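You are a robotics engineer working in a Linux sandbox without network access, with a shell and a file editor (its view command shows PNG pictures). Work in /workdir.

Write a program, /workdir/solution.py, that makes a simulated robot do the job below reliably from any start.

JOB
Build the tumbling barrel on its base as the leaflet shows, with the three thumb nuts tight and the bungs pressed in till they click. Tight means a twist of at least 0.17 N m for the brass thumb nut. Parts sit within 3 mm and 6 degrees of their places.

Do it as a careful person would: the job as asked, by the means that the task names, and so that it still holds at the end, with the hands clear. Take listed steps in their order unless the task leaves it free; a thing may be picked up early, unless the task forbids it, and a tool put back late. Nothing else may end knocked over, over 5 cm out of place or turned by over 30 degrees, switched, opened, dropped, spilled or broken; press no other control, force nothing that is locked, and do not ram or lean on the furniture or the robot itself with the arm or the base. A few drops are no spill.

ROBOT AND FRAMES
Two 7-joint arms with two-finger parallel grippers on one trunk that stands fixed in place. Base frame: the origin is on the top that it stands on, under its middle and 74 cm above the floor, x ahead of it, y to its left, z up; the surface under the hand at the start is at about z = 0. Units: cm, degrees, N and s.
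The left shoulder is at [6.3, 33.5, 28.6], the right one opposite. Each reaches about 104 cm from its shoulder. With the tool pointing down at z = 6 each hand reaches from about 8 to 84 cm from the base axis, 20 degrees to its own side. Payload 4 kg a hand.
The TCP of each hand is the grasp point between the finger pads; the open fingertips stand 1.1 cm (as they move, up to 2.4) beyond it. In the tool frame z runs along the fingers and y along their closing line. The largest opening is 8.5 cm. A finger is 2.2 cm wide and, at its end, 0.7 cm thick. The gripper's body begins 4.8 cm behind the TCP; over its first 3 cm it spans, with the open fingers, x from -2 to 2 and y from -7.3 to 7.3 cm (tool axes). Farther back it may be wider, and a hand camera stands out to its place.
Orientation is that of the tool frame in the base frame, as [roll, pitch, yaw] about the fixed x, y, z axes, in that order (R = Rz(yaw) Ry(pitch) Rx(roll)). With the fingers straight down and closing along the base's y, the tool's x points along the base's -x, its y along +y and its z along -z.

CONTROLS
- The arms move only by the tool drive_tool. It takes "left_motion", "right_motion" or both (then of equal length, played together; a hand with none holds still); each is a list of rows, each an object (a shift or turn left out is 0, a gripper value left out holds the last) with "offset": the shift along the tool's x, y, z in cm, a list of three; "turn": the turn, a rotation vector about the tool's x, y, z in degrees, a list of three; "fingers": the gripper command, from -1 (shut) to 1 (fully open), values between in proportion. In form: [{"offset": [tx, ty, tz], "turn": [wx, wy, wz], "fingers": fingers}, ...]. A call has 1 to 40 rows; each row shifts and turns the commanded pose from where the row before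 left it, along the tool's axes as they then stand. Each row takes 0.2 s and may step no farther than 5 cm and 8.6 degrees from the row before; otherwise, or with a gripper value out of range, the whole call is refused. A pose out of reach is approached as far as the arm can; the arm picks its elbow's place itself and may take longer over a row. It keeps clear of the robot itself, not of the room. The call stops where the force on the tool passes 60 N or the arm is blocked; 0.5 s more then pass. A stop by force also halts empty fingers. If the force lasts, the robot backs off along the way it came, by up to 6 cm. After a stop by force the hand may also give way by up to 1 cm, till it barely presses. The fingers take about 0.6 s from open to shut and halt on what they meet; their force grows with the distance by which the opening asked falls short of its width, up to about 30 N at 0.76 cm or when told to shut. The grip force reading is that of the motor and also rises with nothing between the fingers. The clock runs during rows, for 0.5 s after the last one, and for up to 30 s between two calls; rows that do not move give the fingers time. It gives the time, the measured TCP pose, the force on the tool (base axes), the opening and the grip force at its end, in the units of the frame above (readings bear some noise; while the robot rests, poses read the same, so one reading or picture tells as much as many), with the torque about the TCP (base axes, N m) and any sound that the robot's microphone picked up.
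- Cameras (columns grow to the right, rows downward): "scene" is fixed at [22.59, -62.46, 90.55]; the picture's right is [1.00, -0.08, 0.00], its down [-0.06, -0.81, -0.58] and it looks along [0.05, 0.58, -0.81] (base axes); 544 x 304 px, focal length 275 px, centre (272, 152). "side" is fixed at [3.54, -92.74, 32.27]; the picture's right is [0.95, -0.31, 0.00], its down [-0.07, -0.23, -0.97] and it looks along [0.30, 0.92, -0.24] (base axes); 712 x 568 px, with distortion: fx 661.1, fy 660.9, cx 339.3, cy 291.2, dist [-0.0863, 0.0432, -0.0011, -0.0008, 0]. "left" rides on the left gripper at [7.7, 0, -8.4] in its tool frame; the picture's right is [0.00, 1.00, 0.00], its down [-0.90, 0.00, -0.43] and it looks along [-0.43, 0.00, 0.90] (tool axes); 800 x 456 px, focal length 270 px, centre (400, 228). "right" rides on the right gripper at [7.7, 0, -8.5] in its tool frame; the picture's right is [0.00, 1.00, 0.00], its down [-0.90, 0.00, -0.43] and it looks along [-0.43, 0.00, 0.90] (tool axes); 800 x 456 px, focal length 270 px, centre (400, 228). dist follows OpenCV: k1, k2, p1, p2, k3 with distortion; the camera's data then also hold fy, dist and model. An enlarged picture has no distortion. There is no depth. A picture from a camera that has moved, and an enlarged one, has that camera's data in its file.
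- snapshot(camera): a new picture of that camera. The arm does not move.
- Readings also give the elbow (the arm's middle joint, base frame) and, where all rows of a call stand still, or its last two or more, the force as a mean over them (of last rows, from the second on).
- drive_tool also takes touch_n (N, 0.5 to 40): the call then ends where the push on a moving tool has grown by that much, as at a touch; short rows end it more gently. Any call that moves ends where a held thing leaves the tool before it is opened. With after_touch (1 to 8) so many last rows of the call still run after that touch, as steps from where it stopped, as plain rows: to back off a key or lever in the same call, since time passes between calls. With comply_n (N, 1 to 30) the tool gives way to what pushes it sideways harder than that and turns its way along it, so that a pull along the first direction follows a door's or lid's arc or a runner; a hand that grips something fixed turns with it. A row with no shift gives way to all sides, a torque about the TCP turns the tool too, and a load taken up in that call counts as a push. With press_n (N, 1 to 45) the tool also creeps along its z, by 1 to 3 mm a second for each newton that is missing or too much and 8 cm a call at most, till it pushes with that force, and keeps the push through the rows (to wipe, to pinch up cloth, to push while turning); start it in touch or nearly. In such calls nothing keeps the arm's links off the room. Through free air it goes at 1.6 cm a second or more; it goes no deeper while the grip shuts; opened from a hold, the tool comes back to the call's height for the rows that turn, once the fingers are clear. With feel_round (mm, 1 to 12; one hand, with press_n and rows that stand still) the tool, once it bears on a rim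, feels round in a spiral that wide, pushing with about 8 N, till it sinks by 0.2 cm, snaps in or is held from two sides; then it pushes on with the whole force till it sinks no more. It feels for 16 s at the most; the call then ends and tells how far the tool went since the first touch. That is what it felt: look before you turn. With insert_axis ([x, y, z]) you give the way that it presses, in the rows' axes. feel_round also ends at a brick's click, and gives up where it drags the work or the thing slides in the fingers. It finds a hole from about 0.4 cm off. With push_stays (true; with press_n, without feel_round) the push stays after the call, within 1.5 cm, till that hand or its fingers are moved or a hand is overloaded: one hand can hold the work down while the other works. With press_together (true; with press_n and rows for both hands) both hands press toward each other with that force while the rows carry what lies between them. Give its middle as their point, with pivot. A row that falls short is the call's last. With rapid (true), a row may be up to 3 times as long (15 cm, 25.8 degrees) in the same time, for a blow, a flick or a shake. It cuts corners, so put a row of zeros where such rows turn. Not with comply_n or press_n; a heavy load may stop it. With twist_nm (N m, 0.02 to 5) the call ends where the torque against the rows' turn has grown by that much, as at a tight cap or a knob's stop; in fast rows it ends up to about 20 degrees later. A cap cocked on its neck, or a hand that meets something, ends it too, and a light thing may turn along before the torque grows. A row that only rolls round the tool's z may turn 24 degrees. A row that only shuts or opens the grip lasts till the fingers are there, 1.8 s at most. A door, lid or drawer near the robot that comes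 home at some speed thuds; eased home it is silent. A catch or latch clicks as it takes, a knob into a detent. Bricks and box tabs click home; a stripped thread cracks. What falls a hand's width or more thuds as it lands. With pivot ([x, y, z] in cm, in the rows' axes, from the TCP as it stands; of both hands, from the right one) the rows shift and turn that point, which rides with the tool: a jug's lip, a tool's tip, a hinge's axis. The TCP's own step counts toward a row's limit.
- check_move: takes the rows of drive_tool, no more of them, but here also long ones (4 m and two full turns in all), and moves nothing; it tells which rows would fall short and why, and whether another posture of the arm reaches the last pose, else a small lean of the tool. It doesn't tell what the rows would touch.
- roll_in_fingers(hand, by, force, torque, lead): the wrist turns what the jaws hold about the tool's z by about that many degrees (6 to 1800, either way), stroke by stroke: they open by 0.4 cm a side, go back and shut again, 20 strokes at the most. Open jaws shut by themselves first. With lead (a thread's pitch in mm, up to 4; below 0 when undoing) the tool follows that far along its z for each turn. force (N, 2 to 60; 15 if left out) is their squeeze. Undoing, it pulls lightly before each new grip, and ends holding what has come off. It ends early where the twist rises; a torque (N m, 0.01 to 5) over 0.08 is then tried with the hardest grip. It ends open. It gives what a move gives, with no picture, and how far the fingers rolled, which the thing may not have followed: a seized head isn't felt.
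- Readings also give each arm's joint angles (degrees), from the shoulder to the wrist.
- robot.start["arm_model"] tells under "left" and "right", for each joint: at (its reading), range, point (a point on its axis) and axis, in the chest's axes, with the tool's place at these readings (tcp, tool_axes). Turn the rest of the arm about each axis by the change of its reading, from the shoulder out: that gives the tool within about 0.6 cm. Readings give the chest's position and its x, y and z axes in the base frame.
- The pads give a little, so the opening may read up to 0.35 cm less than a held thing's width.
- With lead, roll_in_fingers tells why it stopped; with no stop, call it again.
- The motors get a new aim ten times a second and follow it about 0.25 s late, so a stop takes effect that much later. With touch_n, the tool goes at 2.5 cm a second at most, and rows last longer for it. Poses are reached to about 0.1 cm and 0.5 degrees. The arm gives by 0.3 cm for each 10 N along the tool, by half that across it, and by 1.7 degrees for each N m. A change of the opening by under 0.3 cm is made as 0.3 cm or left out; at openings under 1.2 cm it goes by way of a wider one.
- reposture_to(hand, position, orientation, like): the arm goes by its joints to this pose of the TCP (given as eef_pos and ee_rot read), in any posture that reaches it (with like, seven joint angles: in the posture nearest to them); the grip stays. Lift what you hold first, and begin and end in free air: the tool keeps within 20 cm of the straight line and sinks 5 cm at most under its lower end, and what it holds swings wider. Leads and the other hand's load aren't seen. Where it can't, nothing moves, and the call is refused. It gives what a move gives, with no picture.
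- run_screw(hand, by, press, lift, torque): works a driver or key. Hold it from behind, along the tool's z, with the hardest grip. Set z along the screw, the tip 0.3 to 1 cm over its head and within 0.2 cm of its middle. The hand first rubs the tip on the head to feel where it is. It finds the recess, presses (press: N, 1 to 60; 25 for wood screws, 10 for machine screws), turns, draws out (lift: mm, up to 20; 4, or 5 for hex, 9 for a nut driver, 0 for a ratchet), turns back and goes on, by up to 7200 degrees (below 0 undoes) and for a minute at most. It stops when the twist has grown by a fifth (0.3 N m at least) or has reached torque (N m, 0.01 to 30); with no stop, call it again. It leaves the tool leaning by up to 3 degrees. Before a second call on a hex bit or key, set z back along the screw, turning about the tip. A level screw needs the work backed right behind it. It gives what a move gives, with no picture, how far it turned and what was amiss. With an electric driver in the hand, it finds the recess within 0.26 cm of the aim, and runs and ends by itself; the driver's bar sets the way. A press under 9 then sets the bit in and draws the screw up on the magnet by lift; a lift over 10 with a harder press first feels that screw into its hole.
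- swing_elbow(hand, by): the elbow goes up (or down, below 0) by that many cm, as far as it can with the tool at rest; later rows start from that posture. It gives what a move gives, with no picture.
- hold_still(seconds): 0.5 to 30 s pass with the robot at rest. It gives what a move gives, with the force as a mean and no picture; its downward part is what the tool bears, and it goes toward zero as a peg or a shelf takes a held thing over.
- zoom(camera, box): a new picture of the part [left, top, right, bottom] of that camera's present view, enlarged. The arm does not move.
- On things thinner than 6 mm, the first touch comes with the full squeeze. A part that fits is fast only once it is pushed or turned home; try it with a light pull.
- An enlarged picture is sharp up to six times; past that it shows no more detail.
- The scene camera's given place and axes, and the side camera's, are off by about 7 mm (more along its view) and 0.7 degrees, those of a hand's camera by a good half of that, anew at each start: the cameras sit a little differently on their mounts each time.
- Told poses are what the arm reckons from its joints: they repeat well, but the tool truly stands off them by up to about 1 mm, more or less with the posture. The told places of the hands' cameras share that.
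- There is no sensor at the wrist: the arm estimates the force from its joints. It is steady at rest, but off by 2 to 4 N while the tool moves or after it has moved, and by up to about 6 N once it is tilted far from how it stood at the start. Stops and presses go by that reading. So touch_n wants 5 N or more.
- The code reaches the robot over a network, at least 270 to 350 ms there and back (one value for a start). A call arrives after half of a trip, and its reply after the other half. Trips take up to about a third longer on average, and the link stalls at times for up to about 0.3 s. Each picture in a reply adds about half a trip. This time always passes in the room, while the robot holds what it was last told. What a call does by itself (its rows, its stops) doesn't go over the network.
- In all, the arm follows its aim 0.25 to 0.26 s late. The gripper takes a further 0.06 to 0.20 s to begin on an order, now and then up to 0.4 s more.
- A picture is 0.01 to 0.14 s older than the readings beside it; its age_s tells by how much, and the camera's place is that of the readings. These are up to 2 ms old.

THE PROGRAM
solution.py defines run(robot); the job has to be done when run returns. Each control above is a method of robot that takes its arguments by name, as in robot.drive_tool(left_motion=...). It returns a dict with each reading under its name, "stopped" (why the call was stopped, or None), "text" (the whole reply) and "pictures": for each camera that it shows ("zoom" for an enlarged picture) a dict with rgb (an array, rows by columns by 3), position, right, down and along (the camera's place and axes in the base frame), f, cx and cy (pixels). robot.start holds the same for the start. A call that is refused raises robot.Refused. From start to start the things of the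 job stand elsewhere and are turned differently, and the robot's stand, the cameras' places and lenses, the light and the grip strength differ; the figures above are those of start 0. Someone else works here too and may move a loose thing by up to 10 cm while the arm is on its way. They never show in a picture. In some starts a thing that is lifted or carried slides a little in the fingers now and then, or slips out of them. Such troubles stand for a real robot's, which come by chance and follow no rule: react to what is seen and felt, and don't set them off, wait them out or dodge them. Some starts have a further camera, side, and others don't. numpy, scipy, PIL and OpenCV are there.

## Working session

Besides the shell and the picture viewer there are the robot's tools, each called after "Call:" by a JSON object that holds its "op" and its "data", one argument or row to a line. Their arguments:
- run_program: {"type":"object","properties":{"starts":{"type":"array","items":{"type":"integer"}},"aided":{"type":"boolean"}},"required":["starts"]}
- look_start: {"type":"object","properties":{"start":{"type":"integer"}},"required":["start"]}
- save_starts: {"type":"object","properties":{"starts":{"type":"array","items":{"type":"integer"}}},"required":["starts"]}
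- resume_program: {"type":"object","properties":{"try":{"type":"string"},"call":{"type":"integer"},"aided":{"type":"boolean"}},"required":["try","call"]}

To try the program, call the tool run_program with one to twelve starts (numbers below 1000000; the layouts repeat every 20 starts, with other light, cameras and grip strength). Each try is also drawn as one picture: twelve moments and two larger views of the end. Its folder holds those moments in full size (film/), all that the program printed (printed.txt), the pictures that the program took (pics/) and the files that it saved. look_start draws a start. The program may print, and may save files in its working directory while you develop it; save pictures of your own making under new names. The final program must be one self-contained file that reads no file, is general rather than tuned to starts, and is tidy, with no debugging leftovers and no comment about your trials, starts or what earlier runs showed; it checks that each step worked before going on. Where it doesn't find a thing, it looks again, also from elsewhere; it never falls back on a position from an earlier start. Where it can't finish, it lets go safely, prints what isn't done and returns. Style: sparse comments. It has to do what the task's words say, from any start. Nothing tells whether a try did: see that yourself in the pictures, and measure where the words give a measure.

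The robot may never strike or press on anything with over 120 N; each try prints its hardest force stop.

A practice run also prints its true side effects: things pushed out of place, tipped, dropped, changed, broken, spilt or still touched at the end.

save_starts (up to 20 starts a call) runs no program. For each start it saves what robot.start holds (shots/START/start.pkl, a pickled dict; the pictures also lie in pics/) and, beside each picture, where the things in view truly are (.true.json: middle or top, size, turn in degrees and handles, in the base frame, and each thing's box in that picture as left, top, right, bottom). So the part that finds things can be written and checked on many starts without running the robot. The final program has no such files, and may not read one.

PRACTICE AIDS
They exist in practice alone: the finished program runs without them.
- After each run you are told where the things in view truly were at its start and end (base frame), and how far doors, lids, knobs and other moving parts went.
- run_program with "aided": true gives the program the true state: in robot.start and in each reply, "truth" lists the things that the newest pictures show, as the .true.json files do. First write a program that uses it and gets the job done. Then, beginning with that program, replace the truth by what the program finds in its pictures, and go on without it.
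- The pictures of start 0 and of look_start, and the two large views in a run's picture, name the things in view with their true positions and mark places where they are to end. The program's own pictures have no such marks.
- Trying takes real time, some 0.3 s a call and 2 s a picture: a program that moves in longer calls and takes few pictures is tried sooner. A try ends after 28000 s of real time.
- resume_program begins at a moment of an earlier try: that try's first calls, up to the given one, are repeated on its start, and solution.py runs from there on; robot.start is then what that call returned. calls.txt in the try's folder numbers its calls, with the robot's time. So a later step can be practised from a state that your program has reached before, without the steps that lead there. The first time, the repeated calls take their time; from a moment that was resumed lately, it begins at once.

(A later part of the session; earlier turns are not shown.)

```bash
cd /workdir; L=$(grep -n 'DROPPED' runs/mock_0/log.txt | head -1 | cut -d: -f1); sed -n "$((L-2)),\$p" runs/mock_0/log.txt | grep -v '^  #' | cut -c1-200 | head -50
```

```text
> insert [0.  8.5 0.8] yaw 90.0 lean 0.0 cpu 43
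DROPPED tube [ 9.53 30.98  0.7 ] [0.65 0.76 0.  ]
!!! insert Setback it slipped out of the fingers
> search tube [25.34 25.27  4.  ] cpu 44
    best [240, 242, 244, 246] search tube 0.33 [0.25 0.17 0.24 0.21 0.2  0.22 0.03 0.33] [31.9   8.32  0.8 ] yaw 90.0 lean 0.1 moved [  9.79 -15.36  -3.07] 
> search tube [31.5  22.    4.02] cpu 46
    best [248, 250, 252, 254] search tube 0.43 [0.25 0.28 0.21 0.23 0.24 0.24 0.03 0.24] [39.26 -4.44  0.8 ] yaw -30.0 lean 0.0 moved [  8.82 -40.49  -9.71] 
> examine tube [39.26 -4.44  0.8 ] yaw -30.0 lean 0.0 cpu 49
    best [256, 258] examine tube 0.22 [0.22 0.2 ] [39.31 -4.52  0.7 ] yaw -30.0 lean 4.7 moved [ 0.05 -0.08 -0.1 ] 
    best [256, 258, 260] examine tube 0.22 [0.22 0.21] [39.44 -5.09  1.1 ] yaw -29.5 lean 0.1 moved [ 0.18 -0.65  0.3 ] 
    best [256, 258, 260, 262] examine tube 0.19 [0.19 0.16] [39.44 -5.09  0.99] yaw -29.0 lean 0.2 moved [ 0.18 -0.65  0.19] 
  -> examine False cpu 50
> search tube [31.49 40.    4.01] cpu 50
    best [264, 266, 268, 270] search tube 0.40 [0.36 0.26 0.31 0.36 0.2  0.27 0.1  0.4 ] [31.92  8.43  0.8 ] yaw 90.0 lean 0.0 moved [  0.36 -25.18  -9.03] 
> search tube [ 7.5  22.    4.01] cpu 53
    best [272, 274, 276, 278] search tube 0.47 [0.3  0.26 0.26 0.25 0.27 0.2  0.01 0.47] [31.71  8.89  0.8 ] yaw 90.0 lean 0.0 moved [  8.35 -14.32  -1.86] 
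> examine tube [31.71  8.89  0.8 ] yaw 90.0 lean 0.0 cpu 57
    best [280, 282] examine tube 0.26 [0.26 0.23] [32.17  8.41  1.  ] yaw 89.5 lean 0.0 moved [ 0.46 -0.48  0.2 ] 
    best [280, 282, 284] examine tube 0.23 [0.23 0.15] [32.08  8.37  0.96] yaw 89.7 lean 0.1 moved [ 0.37 -0.52  0.16] 
    best [280, 282, 284, 286] examine tube 0.24 [0.24 0.14] [31.93  8.89  0.77] yaw 89.8 lean 0.1 moved [ 0.22  0.   -0.03] 
  -> examine False cpu 58
> search tube [ 7.49 40.    4.  ] cpu 58
    best [288, 290, 292, 294] search tube 0.31 [0.38 0.26 0.24 0.28 0.31 0.26 0.13 0.  ] [18.82 36.54  1.28] yaw 89.7 lean 90.4 moved [ 0.05 -0.2  -0.15] 
> search tube [31.51  0.    4.04] cpu 61
    best [296, 298, 300, 302] search tube 0.38 [0.38 0.24 0.27 0.26 0.2  0.24 0.   0.22] [33.19  0.   18.62] yaw 41.8 lean 179.8 moved [ 0.12  0.12 -0.03] 
> search tube [55.5  22.01  4.04] cpu 63
    best [304, 306, 308, 310] search tube 0.34 [0.24 0.26 0.29 0.24 0.24 0.24 0.   0.34] [31.69  8.14  0.8 ] yaw 90.0 lean 0.0 moved [ -6.   -13.81  -1.98] 
> search tube [ 7.51 -0.    4.03] cpu 66
    best [312, 314, 316, 318] search tube 0.43 [0.41 0.37 0.33 0.42 0.43 0.39 0.   0.  ] [24.91 -3.82 12.4 ] yaw -28.2 lean 179.8 moved [-0.34  0.45 -0.16] 
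> examine tube [24.91 -3.82 12.4 ] yaw -28.2 lean 179.8 cpu 69
    best [320, 322] examine tube 0.33 [0.33 0.34] [24.54 -3.82 12.35] yaw -28.2 lean 179.6 moved [-0.38 -0.   -0.05] 
    best [320, 322, 324] examine tube 0.24 [0.24 0.08] [24.37 -3.91 12.52] yaw -28.5 lean 179.3 moved [-0.54 -0.09  0.12] 
    best [320, 322, 324, 326] examine tube 0.21 [0.21 0.15] [24.39 -3.88 12.44] yaw -27.9 lean 177.1 moved [-0.52 -0.06  0.04] 
  -> examine False cpu 71
> search tube [55.49 40.01  4.02] cpu 71
    best [328, 330, 332, 334] search tube 0.36 [0.36 0.19 0.34 0.27 0.29 0.24 0.   0.  ] [37.25 30.8   8.52] yaw -6.0 lean 92.0 moved [-0.03 -0.04 -0.04] 
> search tube [55.51  0.01  4.05] cpu 74
    best [336, 338, 340, 342] search tube 0.43 [0.43 0.43 0.32 0.31 0.23 0.26 0.   0.  ] [44.35 13.5   1.23] yaw -86.4 lean 87.5 moved [ 0.05 -0.01 -0.02] 
> examine tube [44.35 13.5   1.23] yaw -86.4 lean 87.5 cpu 77
    best [344, 346] examine tube 0.38 [0.38 0.27] [44.26 13.94  0.7 ] yaw -86.4 lean 86.2 moved [-0.09  0.43 -0.54] 
    best [344, 346, 348] examine tube 0.27 [0.27 0.34] [44.26 13.92  0.69] yaw -85.8 lean 85.5 moved [-0.09  0.42 -0.54] 
    best [344, 346, 348, 350] examine tube 0.26 [0.26 0.29] [44.26 13.94  0.7 ] yaw -86.1 lean 86.0 moved [-0.09  0.43 -0.54] 
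  -> examine False cpu 79
> search tube [ 31.51 -24.     4.06] cpu 79
    best [352, 354, 356, 358] search tube 0.42 [0.38 0.19 0.21 0.27 0.27 0.23 0.   0.  ] [24.31 -3.88  0.8 ] yaw -150.0 lean 0.1 moved [-19.69   3.08 -13.62] 
> examine tube [24.31 -3.88  0.8 ] yaw -150.0 lean 0.1 cpu 82
    best [360, 362] examine tube 0.32 [0.32 0.33] [24.27 -3.84  0.78] yaw -149.9 lean 0.5 moved [-0.04  0.04 -0.03] 
    best [360, 362, 364] examine tube 0.33 [0.33 0.22] [24.35 -3.84  0.73] yaw -149.8 lean 0.1 moved [ 0.04  0.03 -0.08] 
    best [360, 362, 364, 366] examine tube 0.27 [0.27 0.26] [24.35 -3.85  0.78] yaw -149.6 lean 0.0 moved [ 0.03  0.03 -0.02] 
  -> examine False cpu 84
```

Call:
{"op": "run_program", "data": {
  "starts": [60,63,70,71,72,73,74,75,76,77],
  "aided": true
}}

```text
start 60: the program ran to its end; ended at 1753 s after 602 calls; force stops 0; side effects: none; picture: runs/030_start60/film.png
truly, at the start (base frame, cm): wooden stave middle [21.5, 18.0, 5.6], turned -90.0 degrees; wooden stave middle [25.5, 18.0, 5.6], turned -90.0 degrees; wooden stave middle [29.5, 18.0, 5.6], turned -90.0 degrees; wooden stave middle [33.5, 18.0, 5.6], turned -90.0 degrees; wooden stave middle [37.5, 18.0, 5.6], turned -90.0 degrees; wooden stave middle [41.5, 18.0, 5.6], turned -90.0 degrees; blue vane middle [21.5, 27.5, 5.5], turned -90.0 degrees; blue vane middle [26.0, 27.5, 5.5], turned -90.0 degrees; blue vane middle [30.5, 27.5, 5.5], turned -90.0 degrees; six-sided axle middle [39.0, 27.5, 7.6], turned -90.0 degrees; spacer tube middle [24.5, 34.4, 5.6], turned -90.0 degrees; spacer tube middle [31.5, 34.4, 5.6], turned -90.0 degrees; spacer tube middle [38.5, 34.4, 5.6], turned -90.0 degrees; green end plate middle [23.4, -25.3, 1.9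], turned -86.0 degrees; brass thumb nut middle [54.3, -25.1, 0.8], turned 86.0 degrees; orange bung middle [43.5, -43.7, 1.2], turned 137.0 degrees
truly, at the end (base frame, cm): wooden stave middle [34.3, -4.9, 5.8], turned -151.0 degrees; wooden stave middle [28.7, -4.9, 5.8], turned 150.0 degrees; wooden stave middle [25.9, 0.0, 5.8], turned 89.0 degrees; wooden stave middle [28.8, 4.8, 5.8], turned 30.0 degrees; wooden stave middle [34.3, 4.8, 5.8], turned -30.0 degrees; wooden stave middle [37.1, -0.1, 5.8], turned -91.0 degrees; blue vane middle [31.5, -3.3, 5.7], turned -90.0 degrees; blue vane middle [34.3, 1.5, 5.7], turned 29.0 degrees; blue vane middle [28.7, 1.6, 5.7], turned -31.0 degrees; six-sided axle middle [31.5, 0.0, 7.8], turned 179.0 degrees; spacer tube middle [31.6, 8.4, 5.8], turned -1.0 degrees; spacer tube middle [38.8, -4.4, 5.8], turned -46.0 degrees; spacer tube middle [24.2, -4.2, 5.8], turned 119.0 degrees; green end plate middle [31.5, -0.2, 11.9], turned -90.0 degrees; brass thumb nut middle [38.9, -4.4, 12.4], turned 102.0 degrees; orange bung middle [28.4, -2.0, 12.1], turned -149.0 degrees
bung: it slipped out of the fingers
The barrel is built.

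start 63: the program ran to its end; ended at 1684 s after 551 calls; force stops 0; side effects: none; picture: runs/030_start63/film.png
truly, at the start (base frame, cm): wooden stave middle [21.5, 8.0, 5.6], turned -90.0 degrees; wooden stave middle [25.5, 8.0, 5.6], turned -90.0 degrees; wooden stave middle [29.5, 8.0, 5.6], turned -90.0 degrees; wooden stave middle [33.5, 8.0, 5.6], turned -90.0 degrees; wooden stave middle [37.5, 8.0, 5.6], turned -90.0 degrees; wooden stave middle [41.5, 8.0, 5.6], turned -90.0 degrees; blue vane middle [21.5, 17.5, 5.5], turned -90.0 degrees; blue vane middle [26.0, 17.5, 5.5], turned -90.0 degrees; blue vane middle [30.5, 17.5, 5.5], turned -90.0 degrees; six-sided axle middle [39.0, 17.5, 7.6], turned -90.0 degrees; spacer tube middle [24.5, 24.4, 5.6], turned -90.0 degrees; spacer tube middle [31.5, 24.4, 5.6], turned -90.0 degrees; spacer tube middle [38.5, 24.4, 5.6], turned -90.0 degrees; green end plate middle [22.9, -33.0, 1.9], turned -98.0 degrees; brass thumb nut middle [39.6, -32.8, 0.9], turned -135.0 degrees; orange bung middle [44.7, -13.0, 1.2], turned -123.0 degrees
truly, at the end (base frame, cm): wooden stave middle [34.3, -14.8, 5.8], turned -149.0 degrees; wooden stave middle [28.6, -14.9, 5.8], turned 150.0 degrees; wooden stave middle [25.8, -10.1, 5.8], turned 91.0 degrees; wooden stave middle [28.5, -5.2, 5.8], turned 31.0 degrees; wooden stave middle [34.1, -5.2, 5.8], turned -29.0 degrees; wooden stave middle [37.0, -10.0, 5.8], turned -90.0 degrees; blue vane middle [31.4, -13.3, 5.7], turned -89.0 degrees; blue vane middle [28.6, -8.5, 5.7], turned -29.0 degrees; six-sided axle middle [31.4, -10.1, 7.8], turned -179.0 degrees; spacer tube middle [24.0, -14.4, 5.8], turned 150.0 degrees; spacer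 tube middle [38.8, -14.2, 5.8], turned -111.0 degrees; spacer tube middle [31.3, -1.6, 5.8], turned -165.0 degrees; green end plate middle [31.3, -10.1, 11.9], turned -90.0 degrees; brass thumb nut middle [24.1, -14.4, 12.4], turned -100.0 degrees; orange bung middle [34.5, -11.9, 12.1], turned -3.0 degrees; brass thumb nut middle [31.3, -1.6, 12.4], turned 139.0 degrees
The barrel is built.

start 70: the program ran to its end; ended at 1586 s after 536 calls; force stops 0; side effects: none; picture: runs/030_start70/film.png
truly, at the start (base frame, cm): wooden stave middle [26.5, 13.0, 5.6], turned -90.0 degrees; wooden stave middle [30.5, 13.0, 5.6], turned -90.0 degrees; wooden stave middle [34.5, 13.0, 5.6], turned -90.0 degrees; wooden stave middle [38.5, 13.0, 5.6], turned -90.0 degrees; wooden stave middle [42.5, 13.0, 5.6], turned -90.0 degrees; wooden stave middle [46.5, 13.0, 5.6], turned -90.0 degrees; blue vane middle [26.5, 22.5, 5.5], turned -90.0 degrees; blue vane middle [31.0, 22.5, 5.5], turned -90.0 degrees; blue vane middle [35.5, 22.5, 5.5], turned -90.0 degrees; six-sided axle middle [44.0, 22.5, 7.6], turned -90.0 degrees; spacer tube middle [29.5, 29.4, 5.6], turned -90.0 degrees; spacer tube middle [36.5, 29.4, 5.6], turned -90.0 degrees; spacer tube middle [43.5, 29.4, 5.6], turned -90.0 degrees; green end plate middle [30.9, -27.3, 1.9], turned -5.0 degrees; brass thumb nut middle [56.4, -32.4, 0.8], turned -137.0 degrees; orange bung middle [32.9, -54.3, 1.2], turned -130.0 degrees
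truly, at the end (base frame, cm): wooden stave middle [39.4, -10.0, 5.8], turned -151.0 degrees; wooden stave middle [33.7, -9.9, 5.8], turned 149.0 degrees; wooden stave middle [31.0, -5.1, 5.8], turned 89.0 degrees; wooden stave middle [34.0, -0.3, 5.8], turned 29.0 degrees; wooden stave middle [39.5, -0.4, 5.8], turned -31.0 degrees; wooden stave middle [42.2, -5.2, 5.8], turned -91.0 degrees; blue vane middle [39.4, -3.6, 5.7], turned 29.0 degrees; blue vane middle [36.5, -8.4, 5.7], turned -91.0 degrees; blue vane middle [33.9, -3.5, 5.7], turned -31.0 degrees; six-sided axle middle [36.6, -5.1, 7.8], turned 179.0 degrees; spacer tube middle [29.1, -9.3, 5.8], turned 134.0 degrees; spacer tube middle [43.9, -9.6, 5.8], turned -121.0 degrees; spacer tube middle [36.7, 3.3, 5.8], turned 179.0 degrees; green end plate middle [36.6, -5.3, 11.9], turned 29.0 degrees; brass thumb nut middle [36.7, 3.3, 12.4], turned -31.0 degrees; orange bung middle [39.7, -7.1, 12.1], turned -86.0 degrees
The barrel is built.

start 71: the program ran to its end; ended at 1434 s after 435 calls; force stops 0; side effects: none; picture: runs/030_start71/film.png
truly, at the start (base frame, cm): wooden stave middle [26.5, 18.0, 5.6], turned -90.0 degrees; wooden stave middle [30.5, 18.0, 5.6], turned -90.0 degrees; wooden stave middle [34.5, 18.0, 5.6], turned -90.0 degrees; wooden stave middle [38.5, 18.0, 5.6], turned -90.0 degrees; wooden stave middle [42.5, 18.0, 5.6], turned -90.0 degrees; wooden stave middle [46.5, 18.0, 5.6], turned -90.0 degrees; blue vane middle [26.5, 27.5, 5.5], turned -90.0 degrees; blue vane middle [31.0, 27.5, 5.5], turned -90.0 degrees; blue vane middle [35.5, 27.5, 5.5], turned -90.0 degrees; six-sided axle middle [44.0, 27.5, 7.6], turned -90.0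 degrees; spacer tube middle [29.5, 34.4, 5.6], turned -90.0 degrees; spacer tube middle [36.5, 34.4, 5.6], turned -90.0 degrees; spacer tube middle [43.5, 34.4, 5.6], turned -90.0 degrees; green end plate middle [23.5, -25.3, 1.9], turned -1.0 degrees; brass thumb nut middle [41.3, -19.4, 0.8], turned 118.0 degrees; orange bung middle [27.2, -40.0, 1.2], turned 149.0 degrees
truly, at the end (base frame, cm): wooden stave middle [39.3, -4.8, 5.8], turned -150.0 degrees; wooden stave middle [33.7, -4.9, 5.8], turned 150.0 degrees; wooden stave middle [30.9, -0.1, 5.8], turned 90.0 degrees; wooden stave middle [33.7, 4.9, 5.8], turned 30.0 degrees; wooden stave middle [39.3, 4.8, 5.8], turned -30.0 degrees; wooden stave middle [42.1, 0.0, 5.8], turned -90.0 degrees; blue vane middle [39.3, 1.6, 5.7], turned 30.0 degrees; blue vane middle [36.5, -3.3, 5.7], turned -90.0 degrees; blue vane middle [33.7, 1.5, 5.7], turned -30.0 degrees; six-sided axle middle [36.5, 0.0, 7.8], turned -180.0 degrees; spacer tube middle [29.1, -4.3, 5.8], turned 120.0 degrees; spacer tube middle [43.8, -4.3, 5.8], turned -120.0 degrees; spacer tube middle [36.5, 8.4, 5.8], turned 179.0 degrees; green end plate middle [36.5, 0.0, 11.9], turned 30.0 degrees; brass thumb nut middle [43.8, -4.3, 12.4], turned -134.0 degrees; orange bung middle [27.2, -40.0, 1.2], turned 149.0 degrees
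bung: there is no room to put it down
bung: there is no room to put it down
bung: there is no room to put it down
bung: there is no room to put it down
bung: there is no room to put it down
bung: there is no room to put it down
bung: there is no room to put it down
bung: there is no room to put it down
bung: there is no room to put it down
bung: there is no room to put it down
bung: there is no room to put it down
bung: there is no room to put it down
bung: there is no room to put it down
bung: there is no room to put it down
bung: there is no room to put it down
bung: there is no room to put it down
bung: there is no room to put it down
bung: there is no room to put it down
bung: there is no room to put it down
bung: there is no room to put it down
bung: there is no room to put it down
bung: there is no room to put it down
bung: there is no room to put it down
bung: there is no room to put it down
Stopped: a bung could not be mounted. Not mounted: bung, bung, bung.

start 72: the program ran to its end; ended at 713 s after 349 calls; force stops 0; side effects: none; picture: runs/030_start72/film.png
truly, at the start (base frame, cm): wooden stave middle [26.5, 8.0, 5.6], turned -90.0 degrees; wooden stave middle [30.5, 8.0, 5.6], turned -90.0 degrees; wooden stave middle [34.5, 8.0, 5.6], turned -90.0 degrees; wooden stave middle [38.5, 8.0, 5.6], turned -90.0 degrees; wooden stave middle [42.5, 8.0, 5.6], turned -90.0 degrees; wooden stave middle [46.5, 8.0, 5.6], turned -90.0 degrees; blue vane middle [26.5, 17.5, 5.5], turned -90.0 degrees; blue vane middle [31.0, 17.5, 5.5], turned -90.0 degrees; blue vane middle [35.5, 17.5, 5.5], turned -90.0 degrees; six-sided axle middle [44.0, 17.5, 7.6], turned -90.0 degrees; spacer tube middle [29.5, 24.4, 5.6], turned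 -90.0 degrees; spacer tube middle [36.5, 24.4, 5.6], turned -90.0 degrees; spacer tube middle [43.5, 24.4, 5.6], turned -90.0 degrees; green end plate middle [26.1, -37.1, 1.9], turned 79.0 degrees; brass thumb nut middle [20.1, -13.3, 0.8], turned 63.0 degrees; orange bung middle [47.2, -34.3, 1.6], turned -156.0 degrees
truly, at the end (base frame, cm): wooden stave middle [59.2, 32.7, 0.4], turned 64.0 degrees; wooden stave middle [33.7, -14.9, 5.8], turned 150.0 degrees; wooden stave middle [30.9, -10.0, 5.8], turned 90.0 degrees; wooden stave middle [33.7, -5.2, 5.8], turned 30.0 degrees; wooden stave middle [39.3, -5.1, 5.8], turned -30.0 degrees; wooden stave middle [42.1, -10.0, 5.8], turned -90.0 degrees; blue vane middle [36.5, -13.2, 5.7], turned -90.0 degrees; blue vane middle [33.7, -8.4, 5.7], turned -30.0 degrees; blue vane middle [39.3, -8.4, 5.7], turned 30.0 degrees; six-sided axle middle [36.5, -10.0, 7.8], turned -120.0 degrees; spacer tube middle [29.5, 24.4, 5.6], turned -90.0 degrees; spacer tube middle [36.5, 24.4, 5.6], turned -90.0 degrees; spacer tube middle [43.5, 24.4, 5.6], turned -90.0 degrees; green end plate middle [26.1, -37.1, 1.9], turned 79.0 degrees; brass thumb nut middle [20.1, -13.3, 0.8], turned 63.0 degrees; orange bung middle [43.8, -36.4, 1.2], turned 125.0 degrees
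stave: it slipped out of the fingers
stave: it slipped out of the fingers
stave: the grip failed
stave: the grip failed
stave: the grip failed
stave: the grip failed
stave: the grip failed
Stopped: no stave is within reach. Not mounted: stave, tube, tube, tube, plate, nut, nut, nut, bung, bung, bung.

start 73: the program ran to its end; ended at 1575 s after 517 calls; force stops 0; side effects: none; picture: runs/030_start73/film.png
truly, at the start (base frame, cm): wooden stave middle [26.5, 28.0, 5.6], turned -90.0 degrees; wooden stave middle [30.5, 28.0, 5.6], turned -90.0 degrees; wooden stave middle [34.5, 28.0, 5.6], turned -90.0 degrees; wooden stave middle [38.5, 28.0, 5.6], turned -90.0 degrees; wooden stave middle [42.5, 28.0, 5.6], turned -90.0 degrees; wooden stave middle [46.5, 28.0, 5.6], turned -90.0 degrees; blue vane middle [26.5, 37.5, 5.5], turned -90.0 degrees; blue vane middle [31.0, 37.5, 5.5], turned -90.0 degrees; blue vane middle [35.5, 37.5, 5.5], turned -90.0 degrees; six-sided axle middle [44.0, 37.5, 7.6], turned -90.0 degrees; spacer tube middle [29.5, 44.4, 5.6], turned -90.0 degrees; spacer tube middle [36.5, 44.4, 5.6], turned -90.0 degrees; spacer tube middle [43.5, 44.4, 5.6], turned -90.0 degrees; green end plate middle [16.7, -14.8, 1.9], turned -78.0 degrees; brass thumb nut middle [49.5, 18.8, 0.8], turned 78.0 degrees; orange bung middle [38.1, -18.0, 1.2], turned -27.0 degrees
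truly, at the end (base frame, cm): wooden stave middle [42.0, 9.9, 5.8], turned -90.0 degrees; wooden stave middle [39.2, 5.1, 5.8], turned -150.0 degrees; wooden stave middle [33.6, 5.2, 5.8], turned 150.0 degrees; wooden stave middle [30.9, 10.0, 5.8], turned 90.0 degrees; wooden stave middle [33.7, 14.9, 5.8], turned 30.0 degrees; wooden stave middle [39.2, 14.9, 5.8], turned -30.0 degrees; blue vane middle [39.3, 11.6, 5.7], turned -150.0 degrees; blue vane middle [36.4, 6.8, 5.7], turned 90.0 degrees; blue vane middle [33.7, 11.6, 5.7], turned 150.0 degrees; six-sided axle middle [36.5, 10.0, 7.8], turned -120.0 degrees; spacer tube middle [43.8, 5.8, 5.8], turned -120.0 degrees; spacer tube middle [29.1, 5.8, 5.8], turned 105.0 degrees; spacer tube middle [36.5, 18.5, 5.8], turned 165.0 degrees; green end plate middle [36.5, 9.9, 11.9], turned -90.0 degrees; brass thumb nut middle [36.5, 18.5, 12.4], turned 78.0 degrees; orange bung middle [36.5, 13.5, 12.1], turned -149.0 degrees
The barrel is built.

start 74: the program ran to its end; ended at 1551 s after 513 calls; force stops 0; side effects: none; picture: runs/030_start74/film.png
truly, at the start (base frame, cm): wooden stave middle [26.5, -2.0, 5.6], turned -90.0 degrees; wooden stave middle [30.5, -2.0, 5.6], turned -90.0 degrees; wooden stave middle [34.5, -2.0, 5.6], turned -90.0 degrees; wooden stave middle [38.5, -2.0, 5.6], turned -90.0 degrees; wooden stave middle [42.5, -2.0, 5.6], turned -90.0 degrees; wooden stave middle [46.5, -2.0, 5.6], turned -90.0 degrees; blue vane middle [26.5, 7.5, 5.5], turned -90.0 degrees; blue vane middle [31.0, 7.5, 5.5], turned -90.0 degrees; blue vane middle [35.5, 7.5, 5.5], turned -90.0 degrees; six-sided axle middle [44.0, 7.5, 7.6], turned -90.0 degrees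; spacer tube middle [29.5, 14.4, 5.6], turned -90.0 degrees; spacer tube middle [36.5, 14.4, 5.6], turned -90.0 degrees; spacer tube middle [43.5, 14.4, 5.6], turned -90.0 degrees; green end plate middle [23.9, -49.6, 1.9], turned 12.0 degrees; brass thumb nut middle [57.4, -49.0, 0.8], turned -104.0 degrees; orange bung middle [22.4, -21.6, 1.2], turned -71.0 degrees
truly, at the end (base frame, cm): wooden stave middle [39.0, -24.8, 5.8], turned -150.0 degrees; wooden stave middle [33.3, -24.8, 5.8], turned 150.0 degrees; wooden stave middle [30.6, -19.9, 5.8], turned 90.0 degrees; wooden stave middle [33.4, -15.1, 5.8], turned 30.0 degrees; wooden stave middle [39.0, -15.1, 5.8], turned -30.0 degrees; wooden stave middle [41.8, -19.9, 5.8], turned -90.0 degrees; blue vane middle [36.3, -23.2, 5.7], turned -90.0 degrees; blue vane middle [33.5, -18.4, 5.7], turned -30.0 degrees; blue vane middle [39.0, -18.4, 5.7], turned 30.0 degrees; six-sided axle middle [36.2, -19.9, 7.8], turned -120.0 degrees; spacer tube middle [43.6, -24.2, 5.8], turned 165.0 degrees; spacer tube middle [28.9, -24.3, 5.8], turned -132.0 degrees; spacer tube middle [36.3, -11.5, 5.8], turned -45.0 degrees; green end plate middle [36.2, -19.9, 11.9], turned 30.0 degrees; brass thumb nut middle [28.9, -24.2, 12.4], turned 3.0 degrees; orange bung middle [33.1, -21.7, 12.1], turned 112.0 degrees
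The barrel is built.

start 75: the program ran to its end; ended at 1672 s after 542 calls; force stops 0; side effects: none; picture: runs/030_start75/film.png
truly, at the start (base frame, cm): wooden stave middle [26.5, 8.0, 5.6], turned -90.0 degrees; wooden stave middle [30.5, 8.0, 5.6], turned -90.0 degrees; wooden stave middle [34.5, 8.0, 5.6], turned -90.0 degrees; wooden stave middle [38.5, 8.0, 5.6], turned -90.0 degrees; wooden stave middle [42.5, 8.0, 5.6], turned -90.0 degrees; wooden stave middle [46.5, 8.0, 5.6], turned -90.0 degrees; blue vane middle [26.5, 17.5, 5.5], turned -90.0 degrees; blue vane middle [31.0, 17.5, 5.5], turned -90.0 degrees; blue vane middle [35.5, 17.5, 5.5], turned -90.0 degrees; six-sided axle middle [44.0, 17.5, 7.6], turned -90.0 degrees; spacer tube middle [29.5, 24.4, 5.6], turned -90.0 degrees; spacer tube middle [36.5, 24.4, 5.6], turned -90.0 degrees; spacer tube middle [43.5, 24.4, 5.6], turned -90.0 degrees; green end plate middle [30.1, -32.3, 1.9], turned -89.0 degrees; brass thumb nut middle [27.2, -49.3, 0.8], turned -21.0 degrees; orange bung middle [50.3, -48.7, 1.5], turned 80.0 degrees
truly, at the end (base frame, cm): wooden stave middle [39.3, -14.9, 5.8], turned -151.0 degrees; wooden stave middle [33.7, -14.9, 5.8], turned 149.0 degrees; wooden stave middle [31.0, -10.0, 5.8], turned 89.0 degrees; wooden stave middle [33.8, -5.2, 5.8], turned 29.0 degrees; wooden stave middle [39.4, -5.2, 5.8], turned -31.0 degrees; wooden stave middle [42.2, -10.1, 5.8], turned -91.0 degrees; blue vane middle [36.5, -13.3, 5.7], turned -91.0 degrees; blue vane middle [33.8, -8.4, 5.7], turned -31.0 degrees; blue vane middle [39.4, -8.5, 5.7], turned 29.0 degrees; six-sided axle middle [36.5, -10.1, 7.8], turned -121.0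 degrees; spacer tube middle [43.8, -14.4, 5.8], turned -31.0 degrees; spacer tube middle [29.1, -14.2, 5.8], turned 59.0 degrees; spacer tube middle [36.7, -1.5, 5.8], turned 119.0 degrees; green end plate middle [36.6, -10.1, 11.9], turned -91.0 degrees; brass thumb nut middle [43.8, -14.4, 12.4], turned 151.0 degrees; orange bung middle [33.5, -11.9, 12.1], turned 89.0 degrees
nut: it has moved
The barrel is built.

start 76: the program ran to its end; ended at 905 s after 426 calls; force stops 0; side effects: none; picture: runs/030_start76/film.png
truly, at the start (base frame, cm): wooden stave middle [16.5, 8.0, 5.6], turned -90.0 degrees; wooden stave middle [20.5, 8.0, 5.6], turned -90.0 degrees; wooden stave middle [24.5, 8.0, 5.6], turned -90.0 degrees; wooden stave middle [28.5, 8.0, 5.6], turned -90.0 degrees; wooden stave middle [32.5, 8.0, 5.6], turned -90.0 degrees; wooden stave middle [36.5, 8.0, 5.6], turned -90.0 degrees; blue vane middle [16.5, 17.5, 5.5], turned -90.0 degrees; blue vane middle [21.0, 17.5, 5.5], turned -90.0 degrees; blue vane middle [25.5, 17.5, 5.5], turned -90.0 degrees; six-sided axle middle [34.0, 17.5, 7.6], turned -90.0 degrees; spacer tube middle [19.5, 24.4, 5.6], turned -90.0 degrees; spacer tube middle [26.5, 24.4, 5.6], turned -90.0 degrees; spacer tube middle [33.5, 24.4, 5.6], turned -90.0 degrees; green end plate middle [21.6, -31.3, 1.9], turned -90.0 degrees; brass thumb nut middle [14.2, -51.1, 0.8], turned 116.0 degrees; orange bung middle [39.7, -20.3, 1.2], turned 79.0 degrees
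truly, at the end (base frame, cm): wooden stave middle [29.3, -14.9, 5.8], turned -150.0 degrees; wooden stave middle [23.7, -14.8, 5.8], turned 150.0 degrees; wooden stave middle [20.9, -10.0, 5.8], turned 90.0 degrees; wooden stave middle [23.7, -5.2, 5.8], turned 30.0 degrees; wooden stave middle [29.3, -5.2, 5.8], turned -30.0 degrees; wooden stave middle [32.1, -10.0, 5.8], turned -90.0 degrees; blue vane middle [23.7, -8.4, 5.7], turned 150.0 degrees; blue vane middle [26.5, -13.2, 5.7], turned 90.0 degrees; blue vane middle [29.3, -8.4, 5.7], turned 31.0 degrees; six-sided axle middle [26.5, -10.0, 7.8], turned 0.0 degrees; spacer tube middle [26.6, -1.5, 5.8], turned 140.0 degrees; spacer tube middle [19.2, -14.2, 5.8], turned 160.0 degrees; spacer tube middle [33.9, -14.3, 5.8], turned -150.0 degrees; green end plate middle [21.4, -31.3, 1.9], turned -90.0 degrees; brass thumb nut middle [14.2, -51.1, 0.8], turned 116.0 degrees; orange bung middle [39.7, -20.3, 1.2], turned 79.0 degrees
vane: it slipped out of the fingers
vane: the fingers met something
plate: there is no clear way
plate: there is no clear way
plate: there is no clear way
plate: there is no room to put it down
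plate: there is no room to put it down
plate: there is no room to put it down
plate: there is no room to put it down
plate: there is no room to put it down
plate: there is no room to put it down
plate: there is no room to put it down
plate: there is no room to put it down
plate: there is no room to put it down
plate: there is no room to put it down
plate: there is no room to put it down
plate: there is no room to put it down
plate: there is no room to put it down
plate: there is no room to put it down
plate: there is no room to put it down
plate: there is no room to put it down
plate: there is no room to put it down
plate: there is no room to put it down
plate: there is no room to put it down
plate: there is no room to put it down
Stopped: a plate could not be mounted. Not mounted: plate, nut, nut, nut, bung, bung, bung.

start 77: the program ran to its end; ended at 1613 s after 531 calls; force stops 0; side effects: none; picture: runs/030_start77/film.png
truly, at the start (base frame, cm): wooden stave middle [26.5, 8.0, 5.6], turned -90.0 degrees; wooden stave middle [30.5, 8.0, 5.6], turned -90.0 degrees; wooden stave middle [34.5, 8.0, 5.6], turned -90.0 degrees; wooden stave middle [38.5, 8.0, 5.6], turned -90.0 degrees; wooden stave middle [42.5, 8.0, 5.6], turned -90.0 degrees; wooden stave middle [46.5, 8.0, 5.6], turned -90.0 degrees; blue vane middle [26.5, 17.5, 5.5], turned -90.0 degrees; blue vane middle [31.0, 17.5, 5.5], turned -90.0 degrees; blue vane middle [35.5, 17.5, 5.5], turned -90.0 degrees; six-sided axle middle [44.0, 17.5, 7.6], turned -90.0 degrees; spacer tube middle [29.5, 24.4, 5.6], turned -90.0 degrees; spacer tube middle [36.5, 24.4, 5.6], turned -90.0 degrees; spacer tube middle [43.5, 24.4, 5.6], turned -90.0 degrees; green end plate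 middle [27.1, -42.3, 1.9], turned 64.0 degrees; brass thumb nut middle [49.3, -43.6, 1.2], turned 89.0 degrees; orange bung middle [55.0, -40.2, 1.2], turned 0.0 degrees
truly, at the end (base frame, cm): wooden stave middle [39.4, -14.8, 5.8], turned -150.0 degrees; wooden stave middle [33.7, -14.8, 5.8], turned 150.0 degrees; wooden stave middle [30.9, -10.0, 5.8], turned 89.0 degrees; wooden stave middle [33.7, -5.2, 5.8], turned 30.0 degrees; wooden stave middle [39.3, -5.2, 5.8], turned -30.0 degrees; wooden stave middle [42.1, -10.0, 5.8], turned -90.0 degrees; blue vane middle [36.6, -13.2, 5.7], turned -90.0 degrees; blue vane middle [33.8, -8.4, 5.7], turned -30.0 degrees; blue vane middle [39.3, -8.4, 5.7], turned 30.0 degrees; six-sided axle middle [36.5, -10.0, 7.8], turned 180.0 degrees; spacer tube middle [43.9, -14.3, 5.8], turned -120.0 degrees; spacer tube middle [29.2, -14.3, 5.8], turned 135.0 degrees; spacer tube middle [36.6, -1.5, 5.8], turned -165.0 degrees; green end plate middle [36.5, -10.0, 11.9], turned 150.0 degrees; brass thumb nut middle [43.9, -14.3, 12.4], turned -178.0 degrees; orange bung middle [36.5, -6.4, 12.1], turned 110.0 degrees
plate: it has moved
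The barrel is built.
```

```bash
cd /workdir; L=$(grep -n 'mount bung' runs/030_start71/log.txt | head -1 | cut -d: -f1); sed -n "$L,$((L+26))p" runs/030_start71/log.txt | cut -c1-200; echo; L=$(grep -n 'mount plate' runs/030_start76/log.txt | head -1 | cut -d: -f1); sed -n "$L,$((L+26))p" runs/030_start76/log.txt | cut -c1-200
```

```text
===== mount bung [ 0.   3.6 10.9] yaw 90.0 lean 0.0 cpu 54
> examine bung [ 44.67 -26.1   -0.  ] yaw 0.0 lean 0.0 cpu 54
  #417 1383 r drive 10  [ 44.54 -26.15  10.74] [-179.9    0.    90. ] F [-0.5  1.1  1.7] op 8.48 q [ -3  29 -17 113  12  40  68]  
  #419 1389 r drive 22  [ 44.66 -26.14  10.76] [-179.8    0.1  -60.2] F [-0.2  0.9 -0.2] op 8.48 q [ 27  28  24 114 -17  41 -53]  
    best [418, 420] examine bung 0.77 [0.42 0.4  0.77 0.36 0.39] [ 45.02 -26.23   0.17] yaw -0.1 lean 17.2 moved [ 0.35 -0.13  0.17] 
  -> examine True cpu 55
> restage bung [ 45.02 -26.23   0.17] yaw -178.0 lean 17.2 [36.47  3.76 10.9 ] yaw 90.3 lean 0.0 cpu 55
> take bung [ 45.02 -26.23   0.17] yaw -178.0 lean 17.2 right [-0.96  0.    3.37] yaw 180.0 lean 150.0   cpu 57
  #422 1396 r drive 11  [ 44.88 -26.32   7.56] [-180.    12.7    1.9] F [-1.1  0.1  1.6] op 3.81 q [ 13  38   6 102  -6  53  -1]  
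    fit [423] take bung 0.73 [ 45.02 -26.27   0.17] yaw -178.4 lean 17.2 moved [-0.   -0.03  0.  ] 
  #424 1400 r drive 9 {'touch_n': 10} [ 44.98 -26.2    3.7 ] [179.7  13.    1.7] F [-0.1 -0.1  0.6] op 3.81 q [ 13  42   6 103  -7  48  -1]  
    fit [425] take bung 0.70 [ 44.99 -26.28   0.19] yaw -178.6 lean 17.3 moved [-0.03 -0.01  0.01] 
  #426 1402 r drive 1  [ 45.05 -26.24   3.95] [179.6  12.8   1.7] F [-0.8 -0.2  5.9] op 1.57 q [ 13  42   6 103  -7  48  -1]  
  #427 1404 r drive 4  [ 44.95 -26.25   6.25] [179.6  12.9   1.7] F [ 0.  -1.1  1.1] op 1.57 q [ 13  40   6 102  -6  52  -1]  
> put_down  cpu 57
!!! put_down Setback there is no room to put it down
!!! restage Setback there is no room to put it down
  #428 1405 r drive 2  [ 44.95 -26.24   8.19] [179.6  12.9   1.7] F [-2.5  0.   0. ] op 1.57 q [ 13  38   6 101  -6  54  -2]  
  #429 1406 r drive 3  [ 44.97 -26.22  22.13] [179.7  12.9   1.7] F [0.8 0.2 0.3] op 1.57 q [14 26  7 91 -4 76 -4]  
> insert [ 0.   3.6 10.9] yaw 90.0 lean 0.0 cpu 57
> put_down  cpu 58
!!! put_down Setback there is no room to put it down
!!! insert Setback there is no room to put it down
> insert [ 0.   3.6 10.9] yaw 90.0 lean 0.0 cpu 58
> put_down  cpu 59
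!!! put_down Setback there is no room to put it down
!!! insert Setback there is no room to put it down

===== mount plate [ 0.  0. 10.] yaw 0.0 lean 0.0 cpu 64
> examine plate [ 22.4  -30.77   0.  ] yaw 0.0 lean 0.0 cpu 64
  #408 856 r drive 8  [ 22.5  -30.78  20.58] [179.9   0.    0. ] F [0.2 0.1 0.6] op 8.48 q [ 23 -13  12 138   4  55 -13]  
  #410 860 r drive 11  [ 25.51 -25.56  19.46] [179.9  20.1  60.2] F [-1.2 -1.4  1. ] op 8.48 q [ 35  10   2 124  10  65  21]  
    best [409, 411] examine plate 0.62 [0.54 0.62 0.42 0.41 0.41 0.41 0.43] [ 21.59 -31.31  -0.  ] yaw 0.6 lean 0.1 moved [-0.8  -0.54 -0.  ] ERR [-0.   -0.01 -0.  ] tilt 0
  -> examine True cpu 66
> take plate [ 21.59 -31.31  -0.  ] yaw 0.6 lean 0.1 right [ 0.47 -0.    4.24] yaw -0.0 lean 160.0  cpu 66
  #413 866 r drive 10  [ 22.13 -31.33   8.62] [-180.    19.9    0.6] F [-0.6 -1.1  1.8] op 4.88 q [ 17  23  17 138 -10  40   9]  
    fit [414] take plate 0.66 [ 21.61 -31.3    0.01] yaw 0.7 lean 0.2 moved [0.02 0.01 0.01] ERR [ 0.02 -0.    0.01] tilt 0
  #415 870 r drive 10 {'touch_n': 10} [ 22.11 -31.32   4.15] [179.6  20.3   0.5] F [-0.3 -2.4  1. ] op 4.88 q [ 14  32  13 140 -14  30  13]  
    fit [416] take plate 0.64 [ 21.63 -31.3   -0.  ] yaw 0.6 lean 0.2 moved [ 0.02  0.   -0.01] ERR [ 0.04  0.   -0.  ] tilt 0
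  #417 872 r drive 1  [ 22.15 -31.32   4.17] [179.6  20.2   0.5] F [ 0.2 -2.5  2.2] op 3.4 q [ 14  32  13 140 -14  30  13]  
  #418 874 r drive 4  [ 22.17 -31.32   6.7 ] [179.6  20.2   0.5] F [ 0.4 -1.6 -2. ] op 3.4 q [ 16  27  16 139 -11  36  10]  
> insert [ 0.  0. 10.] yaw 0.0 lean 0.0 cpu 67
!!! insert Setback there is no clear way
  #419 876 r drive 2  [ 22.12 -31.26   8.73] [179.6  20.2   0.5] F [-0.3 -0.8 -2. ] op 3.4 q [ 17  23  17 138  -9  41   8]  
  #420 878 r drive 3  [ 22.09 -31.25  22.03] [179.6  20.1   0.5] F [-1.  -2.5 -3. ] op 3.4 q [ 21   3  18 126  -1  72  -2]  
> insert [ 0.  0. 10.] yaw 0.0 lean 0.0 cpu 68
!!! insert Setback there is no clear way
> insert [ 0.  0. 10.] yaw 0.0 lean 0.0 cpu 69
!!! insert Setback there is no clear way
> put_down  cpu 70
!!! put_down Setback there is no room to put it down
> put_down  cpu 71
!!! put_down Setback there is no room to put it down
> put_down  cpu 71
!!! put_down Setback there is no room to put it down
```

```bash
cd /workdir; grep -n '!!!' runs/030_start72/log.txt; L=$(grep -n 'slipped' runs/030_start72/log.txt | head -1 | cut -d: -f1); sed -n "$((L-3)),$((L+75))p" runs/030_start72/log.txt | cut -c1-190
```

```text
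356:!!! insert Setback it slipped out of the fingers
379:!!! put_down Setback it slipped out of the fingers
380:!!! restage Setback it slipped out of the fingers
400:!!! take Setback the grip failed
401:!!! restage Setback the grip failed
417:!!! take Setback the grip failed
418:!!! restage Setback the grip failed
449:!!! take Setback the grip failed
450:!!! restage Setback the grip failed
466:!!! take Setback the grip failed
467:!!! restage Setback the grip failed
483:!!! take Setback the grip failed
484:!!! restage Setback the grip failed
494:!!! mount Trouble no stave is within reach
  #229 433 l drive 4  [26.56  7.86 14.  ] [179.9   0.  -89.7] F [ 0.9 -1.5  0.3] op 0.79 q [ 33  18 -22 122  10  41  28]  
> insert [ 2.8  -4.85  0.8 ] yaw -150.0 lean 0.0 cpu 31
  #230 437 l drive 13  [ 39.99 -15.49  30.05] [-179.7    0.  -149.5] F [1.5 0.3 0.3] op 0.0 q [ 43  44 -32  47  22  93  84]  
!!! insert Setback it slipped out of the fingers
> search stave [ 39.97 -15.54   4.  ] cpu 31
  #231 439 l drive 6  [ 40.1  -15.4   24.02] [-179.7    0.1 -119.8] F [ 0.7 -0.1  1.3] op 8.48 q [ 44  44 -25  56  18  82  55] ['heard: thud, thud'] 
  #233 444 l drive 18  [ 40.13 -15.44  23.99] [179.9   0.    0.6] F [ 0.6 -0.2 -2.1] op 8.48 q [ 55  42   1  57  -1  81 -55]  
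  #235 448 l drive 14  [40.12 -8.59 22.77] [179.7  20.2  90.2] F [1.9 0.1 1. ] op 8.48 q [  52   26   14   93  -28   52 -115]  
  #237 457 l drive 37  [ 30.9  -15.51  29.37] [-179.6   20.1 -179.3] F [0.6 0.1 0.4] op 8.48 q [ 55  32 -32  74  37  78  89]  
    best [232, 234, 236, 238] search stave 0.64 [0.64 0.64 0.64 0.64 0.64 0.55 0.16 0.22] [ 44.85 -25.89   1.05] yaw 35.8 lean 91.0 moved [ 0.08  0.07 -0.03] ERR [ 0.07 -0.05  0.16] tilt 90
> examine stave [ 44.85 -25.89   1.05] yaw 35.8 lean 91.0 cpu 35
  #239 466 l drive 18  [ 45.88 -25.97  12.61] [179.8 -20.1 -59.3] F [ 0.  -1.   1.8] op 8.48 q [ 50  51 -12  66  11  44  -2]  
  #240 467 l drive 1  [ 45.47 -26.1   12.78] [-179.7  -20.   -60.4] F [-1.5 -2.   0.2] op 8.48 q [ 50  51 -12  66  11  45  -2]  
  #242 472 l drive 18  [ 43.27 -29.96  12.71] [-179.9   20.3  179.8] F [-1.1 -2.2  0.2] op 8.48 q [ 61  65 -23  38  41  76 101]  
    best [241, 243] examine stave 0.62 [0.62 0.62] [ 44.84 -26.01   0.86] yaw 36.4 lean 91.1 moved [-0.01 -0.12 -0.2 ] ERR [ 0.11 -0.13 -0.04] tilt 90
  -> examine True cpu 36
> restage stave [ 50.78 -34.05   0.67] yaw -143.6 lean 88.9 [ 39.33 -14.92   0.8 ] yaw -149.9 lean 0.0 cpu 36
> take stave [ 50.78 -34.05   0.67] yaw -143.6 lean 88.9 left [-0.02  1.55  8.91] yaw 90.0 lean 105.0   cpu 36
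  #245 478 l drive 19  [ 45.49 -26.91   6.33] [-178.7  -14.2  -53.9] F [ 0.   0.1 -0.9] op 7.79 q [ 54  59  -8  57  12  50 -10]  
    fit [246] take stave 0.57 [ 50.78 -34.06   0.67] yaw -143.9 lean 88.9 moved [-0.   -0.01  0.  ] ERR [ 0.13 -0.12 -0.03] tilt 90
  #247 482 l drive 9 {'touch_n': 10} [ 45.5  -26.86   2.29] [-178.8  -13.6  -54.4] F [1.5 0.1 1.6] op 7.79 q [ 54  63  -8  58  12  47 -10]  
    fit [248] take stave 0.65 [ 50.8  -34.1    0.67] yaw -143.9 lean 88.9 moved [ 0.02 -0.03  0.  ] ERR [ 0.15 -0.16 -0.03] tilt 90
  #249 484 l drive 1  [ 45.51 -26.86   2.38] [-178.9  -13.6  -54.4] F [1.3 0.5 1.7] op 6.8 q [ 54  63  -8  58  12  47 -10]  
  #250 486 l drive 4  [ 45.44 -26.91   4.92] [-178.9  -13.6  -54.4] F [-0.6 -1.2 -1.5] op 6.8 q [ 54  61  -8  57  12  50 -10]  
> put_down  cpu 37
  #251 493 l drive 27  [60.6  25.44 24.9 ] [179.2  75.1  88.9] F [ 1.7 -0.3  0.5] op 3.37 q [-27  56  -8  73 -59  93 -48] ['heard: thud', 'stopped in row 27 (left hand): the held thing left 
!!! put_down Setback it slipped out of the fingers
!!! restage Setback it slipped out of the fingers
> search stave [60.62 23.94  4.  ] cpu 38
  #252 497 l drive 13  [60.58 23.95 24.01] [-179.9    0.    59.9] F [ 0.8 -1.7  0.1] op 8.48 q [ 15  36  11  68  -7  76 -64]  
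  #254 502 l drive 18  [60.6  23.93 24.01] [-180.     0.1  -60. ] F [ 1.3 -1.3  0.8] op 8.48 q [  1  38 -17  67  10  77  44]  
  #256 506 l drive 11  [57.18 18.   22.74] [ 179.9   20.1 -119.9] F [ 0.3 -0.8 -0.8] op 8.48 q [ 14  35 -23  79  35  73  74]  
  #258 514 l drive 34  [57.18 29.87 22.8 ] [180.   20.  119.9] F [-0.7  0.2  0.3] op 8.48 q [  5  26  18  92 -31  60 -93]  
    best [253, 255, 257, 259] search stave 0.66 [0.66 0.66 0.63 0.64 0.65 0.66 0.36 0.25] [53.83 34.37  0.35] yaw -121.6 lean 89.3 moved [-8.53  5.26  0.03] ERR [-0.01 -0.06  0.01] tilt 90
> examine stave [53.83 34.37  0.35] yaw -121.6 lean 89.3 cpu 41
  #260 521 l drive 11  [58.08 31.7  12.9 ] [180.    0.2  60. ] F [0.8 0.3 0.3] op 8.48 q [  8  38  11  86  -8  56 -54]  
  #262 526 l drive 18  [58.08 31.76 12.9 ] [179.8   0.  -60.2] F [ 1.1  0.6 -1.2] op 8.48 q [-11  41 -21  85  16  58  46]  
    best [261, 263] examine stave 0.54 [0.54 0.54] [53.83 34.4   0.29] yaw -121.9 lean 88.7 moved [-0.    0.03 -0.06] ERR [-0.03 -0.05  0.  ] tilt 90
  -> examine True cpu 42
> restage stave [53.83 34.4   0.29] yaw -121.9 lean 88.7 [ 39.33 -14.92   0.8 ] yaw -149.9 lean 0.0 cpu 42
> take stave [53.83 34.4   0.29] yaw -121.9 lean 88.7 left [-0.   -1.55  7.06] yaw 90.0 lean 105.0   cpu 43
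  #265 530 l drive 7  [59.73 30.7   5.74] [-180.    13.9  -32.2] F [ 0.8  0.1 -3. ] op 7.79 q [ 2 55 -9 69 14 70 18]  
    fit [266] take stave 0.55 [53.86 34.37  0.31] yaw -122.0 lean 88.8 moved [ 0.04 -0.03  0.02] ERR [ 0.   -0.08  0.02] tilt 90
  #267 534 l drive 9 {'touch_n': 10} [59.9  30.69  1.96] [-179.7   13.8  -31.7] F [-0.6 -1.3 -1.4] op 7.79 q [ 2 58 -8 70 14 66 17]  
    fit [268] take stave 0.51 [53.83 34.27  0.32] yaw -121.4 lean 88.9 moved [-0.03 -0.1   0.01] ERR [-0.   -0.14  0.02] tilt 90
  #269 536 l drive 1  [59.97 30.68  2.38] [-179.6   13.3  -31.7] F [-0.4 -1.4  5.8] op 6.24 q [ 2 57 -8 70 14 66 17]  
  #270 538 l drive 1  [59.94 30.71  2.33] [-179.6   13.4  -31.7] F [ 2.2 -0.8 -2. ] op 7.79 q [ 2 58 -8 70 14 66 17]  
!!! take Setback the grip failed
!!! restage Setback the grip failed
  #271 539 l drive 2  [59.84 30.7   3.98] [-179.6   13.3  -31.7] F [-1.1 -0.9 -1.3] op 7.79 q [ 2 56 -9 70 14 67 18]  
  #272 541 l drive 4  [59.84 30.69 21.95] [-179.7   13.6  -31.8] F [-0.5 -0.6 -1. ] op 7.79 q [ 2 45 -9 57 12 91 22]  
> examine stave [53.83 34.27  0.32] yaw -121.4 lean 88.9 cpu 43
  #273 545 l drive 14  [58.05 31.71 12.92] [-179.8    0.    60.1] F [ 1.2  0.4 -2.2] op 8.51 q [  8  38  10  86  -8  56 -55]  
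  #275 550 l drive 18  [58.03 31.71 12.88] [-179.8    0.1  -60.1] F [ 1.3 -0.9 -1.2] op 8.51 q [-12  40 -22  86  17  57  45]  
    best [274, 276] examine stave 0.55 [0.55 0.55] [53.91 34.46  0.29] yaw -121.7 lean 88.9 moved [ 0.08  0.19 -0.03] ERR [ 0.06  0.03 -0.02] tilt 90
  -> examine True cpu 44
> restage stave [53.91 34.46  0.29] yaw -121.7 lean 88.9 [ 39.33 -14.92   0.8 ] yaw -149.9 lean 0.0 cpu 44
> take stave [53.91 34.46  0.29] yaw -121.7 lean 88.9 left [-0.   -1.55  8.91] yaw 90.0 lean 105.0   cpu 45
  #278 555 l drive 7  [61.42 29.8   5.66] [-179.6   14.2  -31.8] F [ 0.1  0.2 -1. ] op 7.79 q [  2  57 -10  64  15  73  17]  
    fit [279] take stave 0.63 [53.96 34.45  0.3 ] yaw -121.9 lean 88.9 moved [ 0.05 -0.02  0.02] ERR [0.1  0.01 0.  ] tilt 90
  #280 558 l drive 9 {'touch_n': 10} [61.48 29.81  2.03] [-179.6   13.6  -31.8] F [-0.6 -1.  -0.2] op 7.79 q [ 2 60 -9 65 15 68 17]  
    fit [281] take stave 0.52 [53.88 34.3   0.32] yaw -121.1 lean 88.9 moved [-0.08 -0.14  0.01] ERR [ 0.06 -0.08  0.01] tilt 90
  #282 560 l drive 1  [61.56 29.75  2.47] [-179.6   13.9  -31.8] F [-0.6  0.9  5.9] op 6.17 q [ 2 60 -9 65 15 69 17]  
  #283 563 l drive 1  [61.55 29.77  2.45] [-179.8   13.8  -32. ] F [-0.1 -0.1 -0.1] op 7.85 q [ 2 60 -9 65 15 69 17]  
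!!! take Setback the grip failed
!!! restage Setback the grip failed
  #284 564 l drive 2  [61.53 29.77  4.07] [-179.8   13.7  -31.6] F [1.8 0.8 0.3] op 7.85 q [ 2 58 -9 64 14 71 17]  
  #285 566 l drive 4  [61.52 29.74 21.9 ] [-179.8   13.7  -31.7] F [ 0.1  0.2 -0.5] op 7.85 q [  3  48 -10  51  13  94  21]  
> examine stave [53.88 34.3   0.32] yaw -121.1 lean 88.9 cpu 46
  #286 572 l drive 14  [58.18 31.76 12.85] [-179.9   -0.1   60.1] F [-0.1  1.1  0.4] op 8.51 q [  7  38   9  86  -7  56 -56]  
  #288 576 l drive 18  [58.14 31.72 12.86] [-179.9    0.   -60. ] F [ 0.4 -1.1 -0.2] op 8.51 q [-12  41 -23  85  18  58  44]  
    best [287, 289] examine stave 0.20 [0.2  0.29] [54.15 34.82  0.21] yaw -121.1 lean 88.9 moved [ 0.27  0.52 -0.11] ERR [-0.67 -1.26 -0.1 ] tilt 90
  #290 580 l drive 11  [55.9  27.88 12.12] [ 180.    20.3 -120.1] F [1.2 0.2 0. ] op 8.51 q [  2  38 -25  98  46  53  68]  
    best [287, 289, 291] examine stave 0.18 [0.18 0.24] [54.13 34.8   0.31] yaw -120.8 lean 88.7 moved [ 0.25  0.5  -0.01] ERR [-0.67 -1.26  0.03] tilt 90
  #292 589 l drive 34  [55.87 35.55 12.08] [179.8  19.9 120. ] F [ 0.  -1.2  0.6] op 8.51 q [ -9  34   9 101 -35  46 -79]  
    best [287, 289, 291, 293] examine stave 0.20 [0.2  0.22] [54.13 34.64  0.35] yaw -119.7 lean 90.3 moved [0.25 0.34 0.03] ERR [-0.62 -1.34 -0.08] tilt 90
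  -> examine False cpu 47
> search stave [58.16 31.72  0.41] cpu 47
  #294 593 l drive 11  [58.13 31.68 20.43] [-179.8   -0.1   60. ] F [ 1.6 -0.1 -1.4] op 8.51 q [  6  34   7  80  -4  67 -58]  
```

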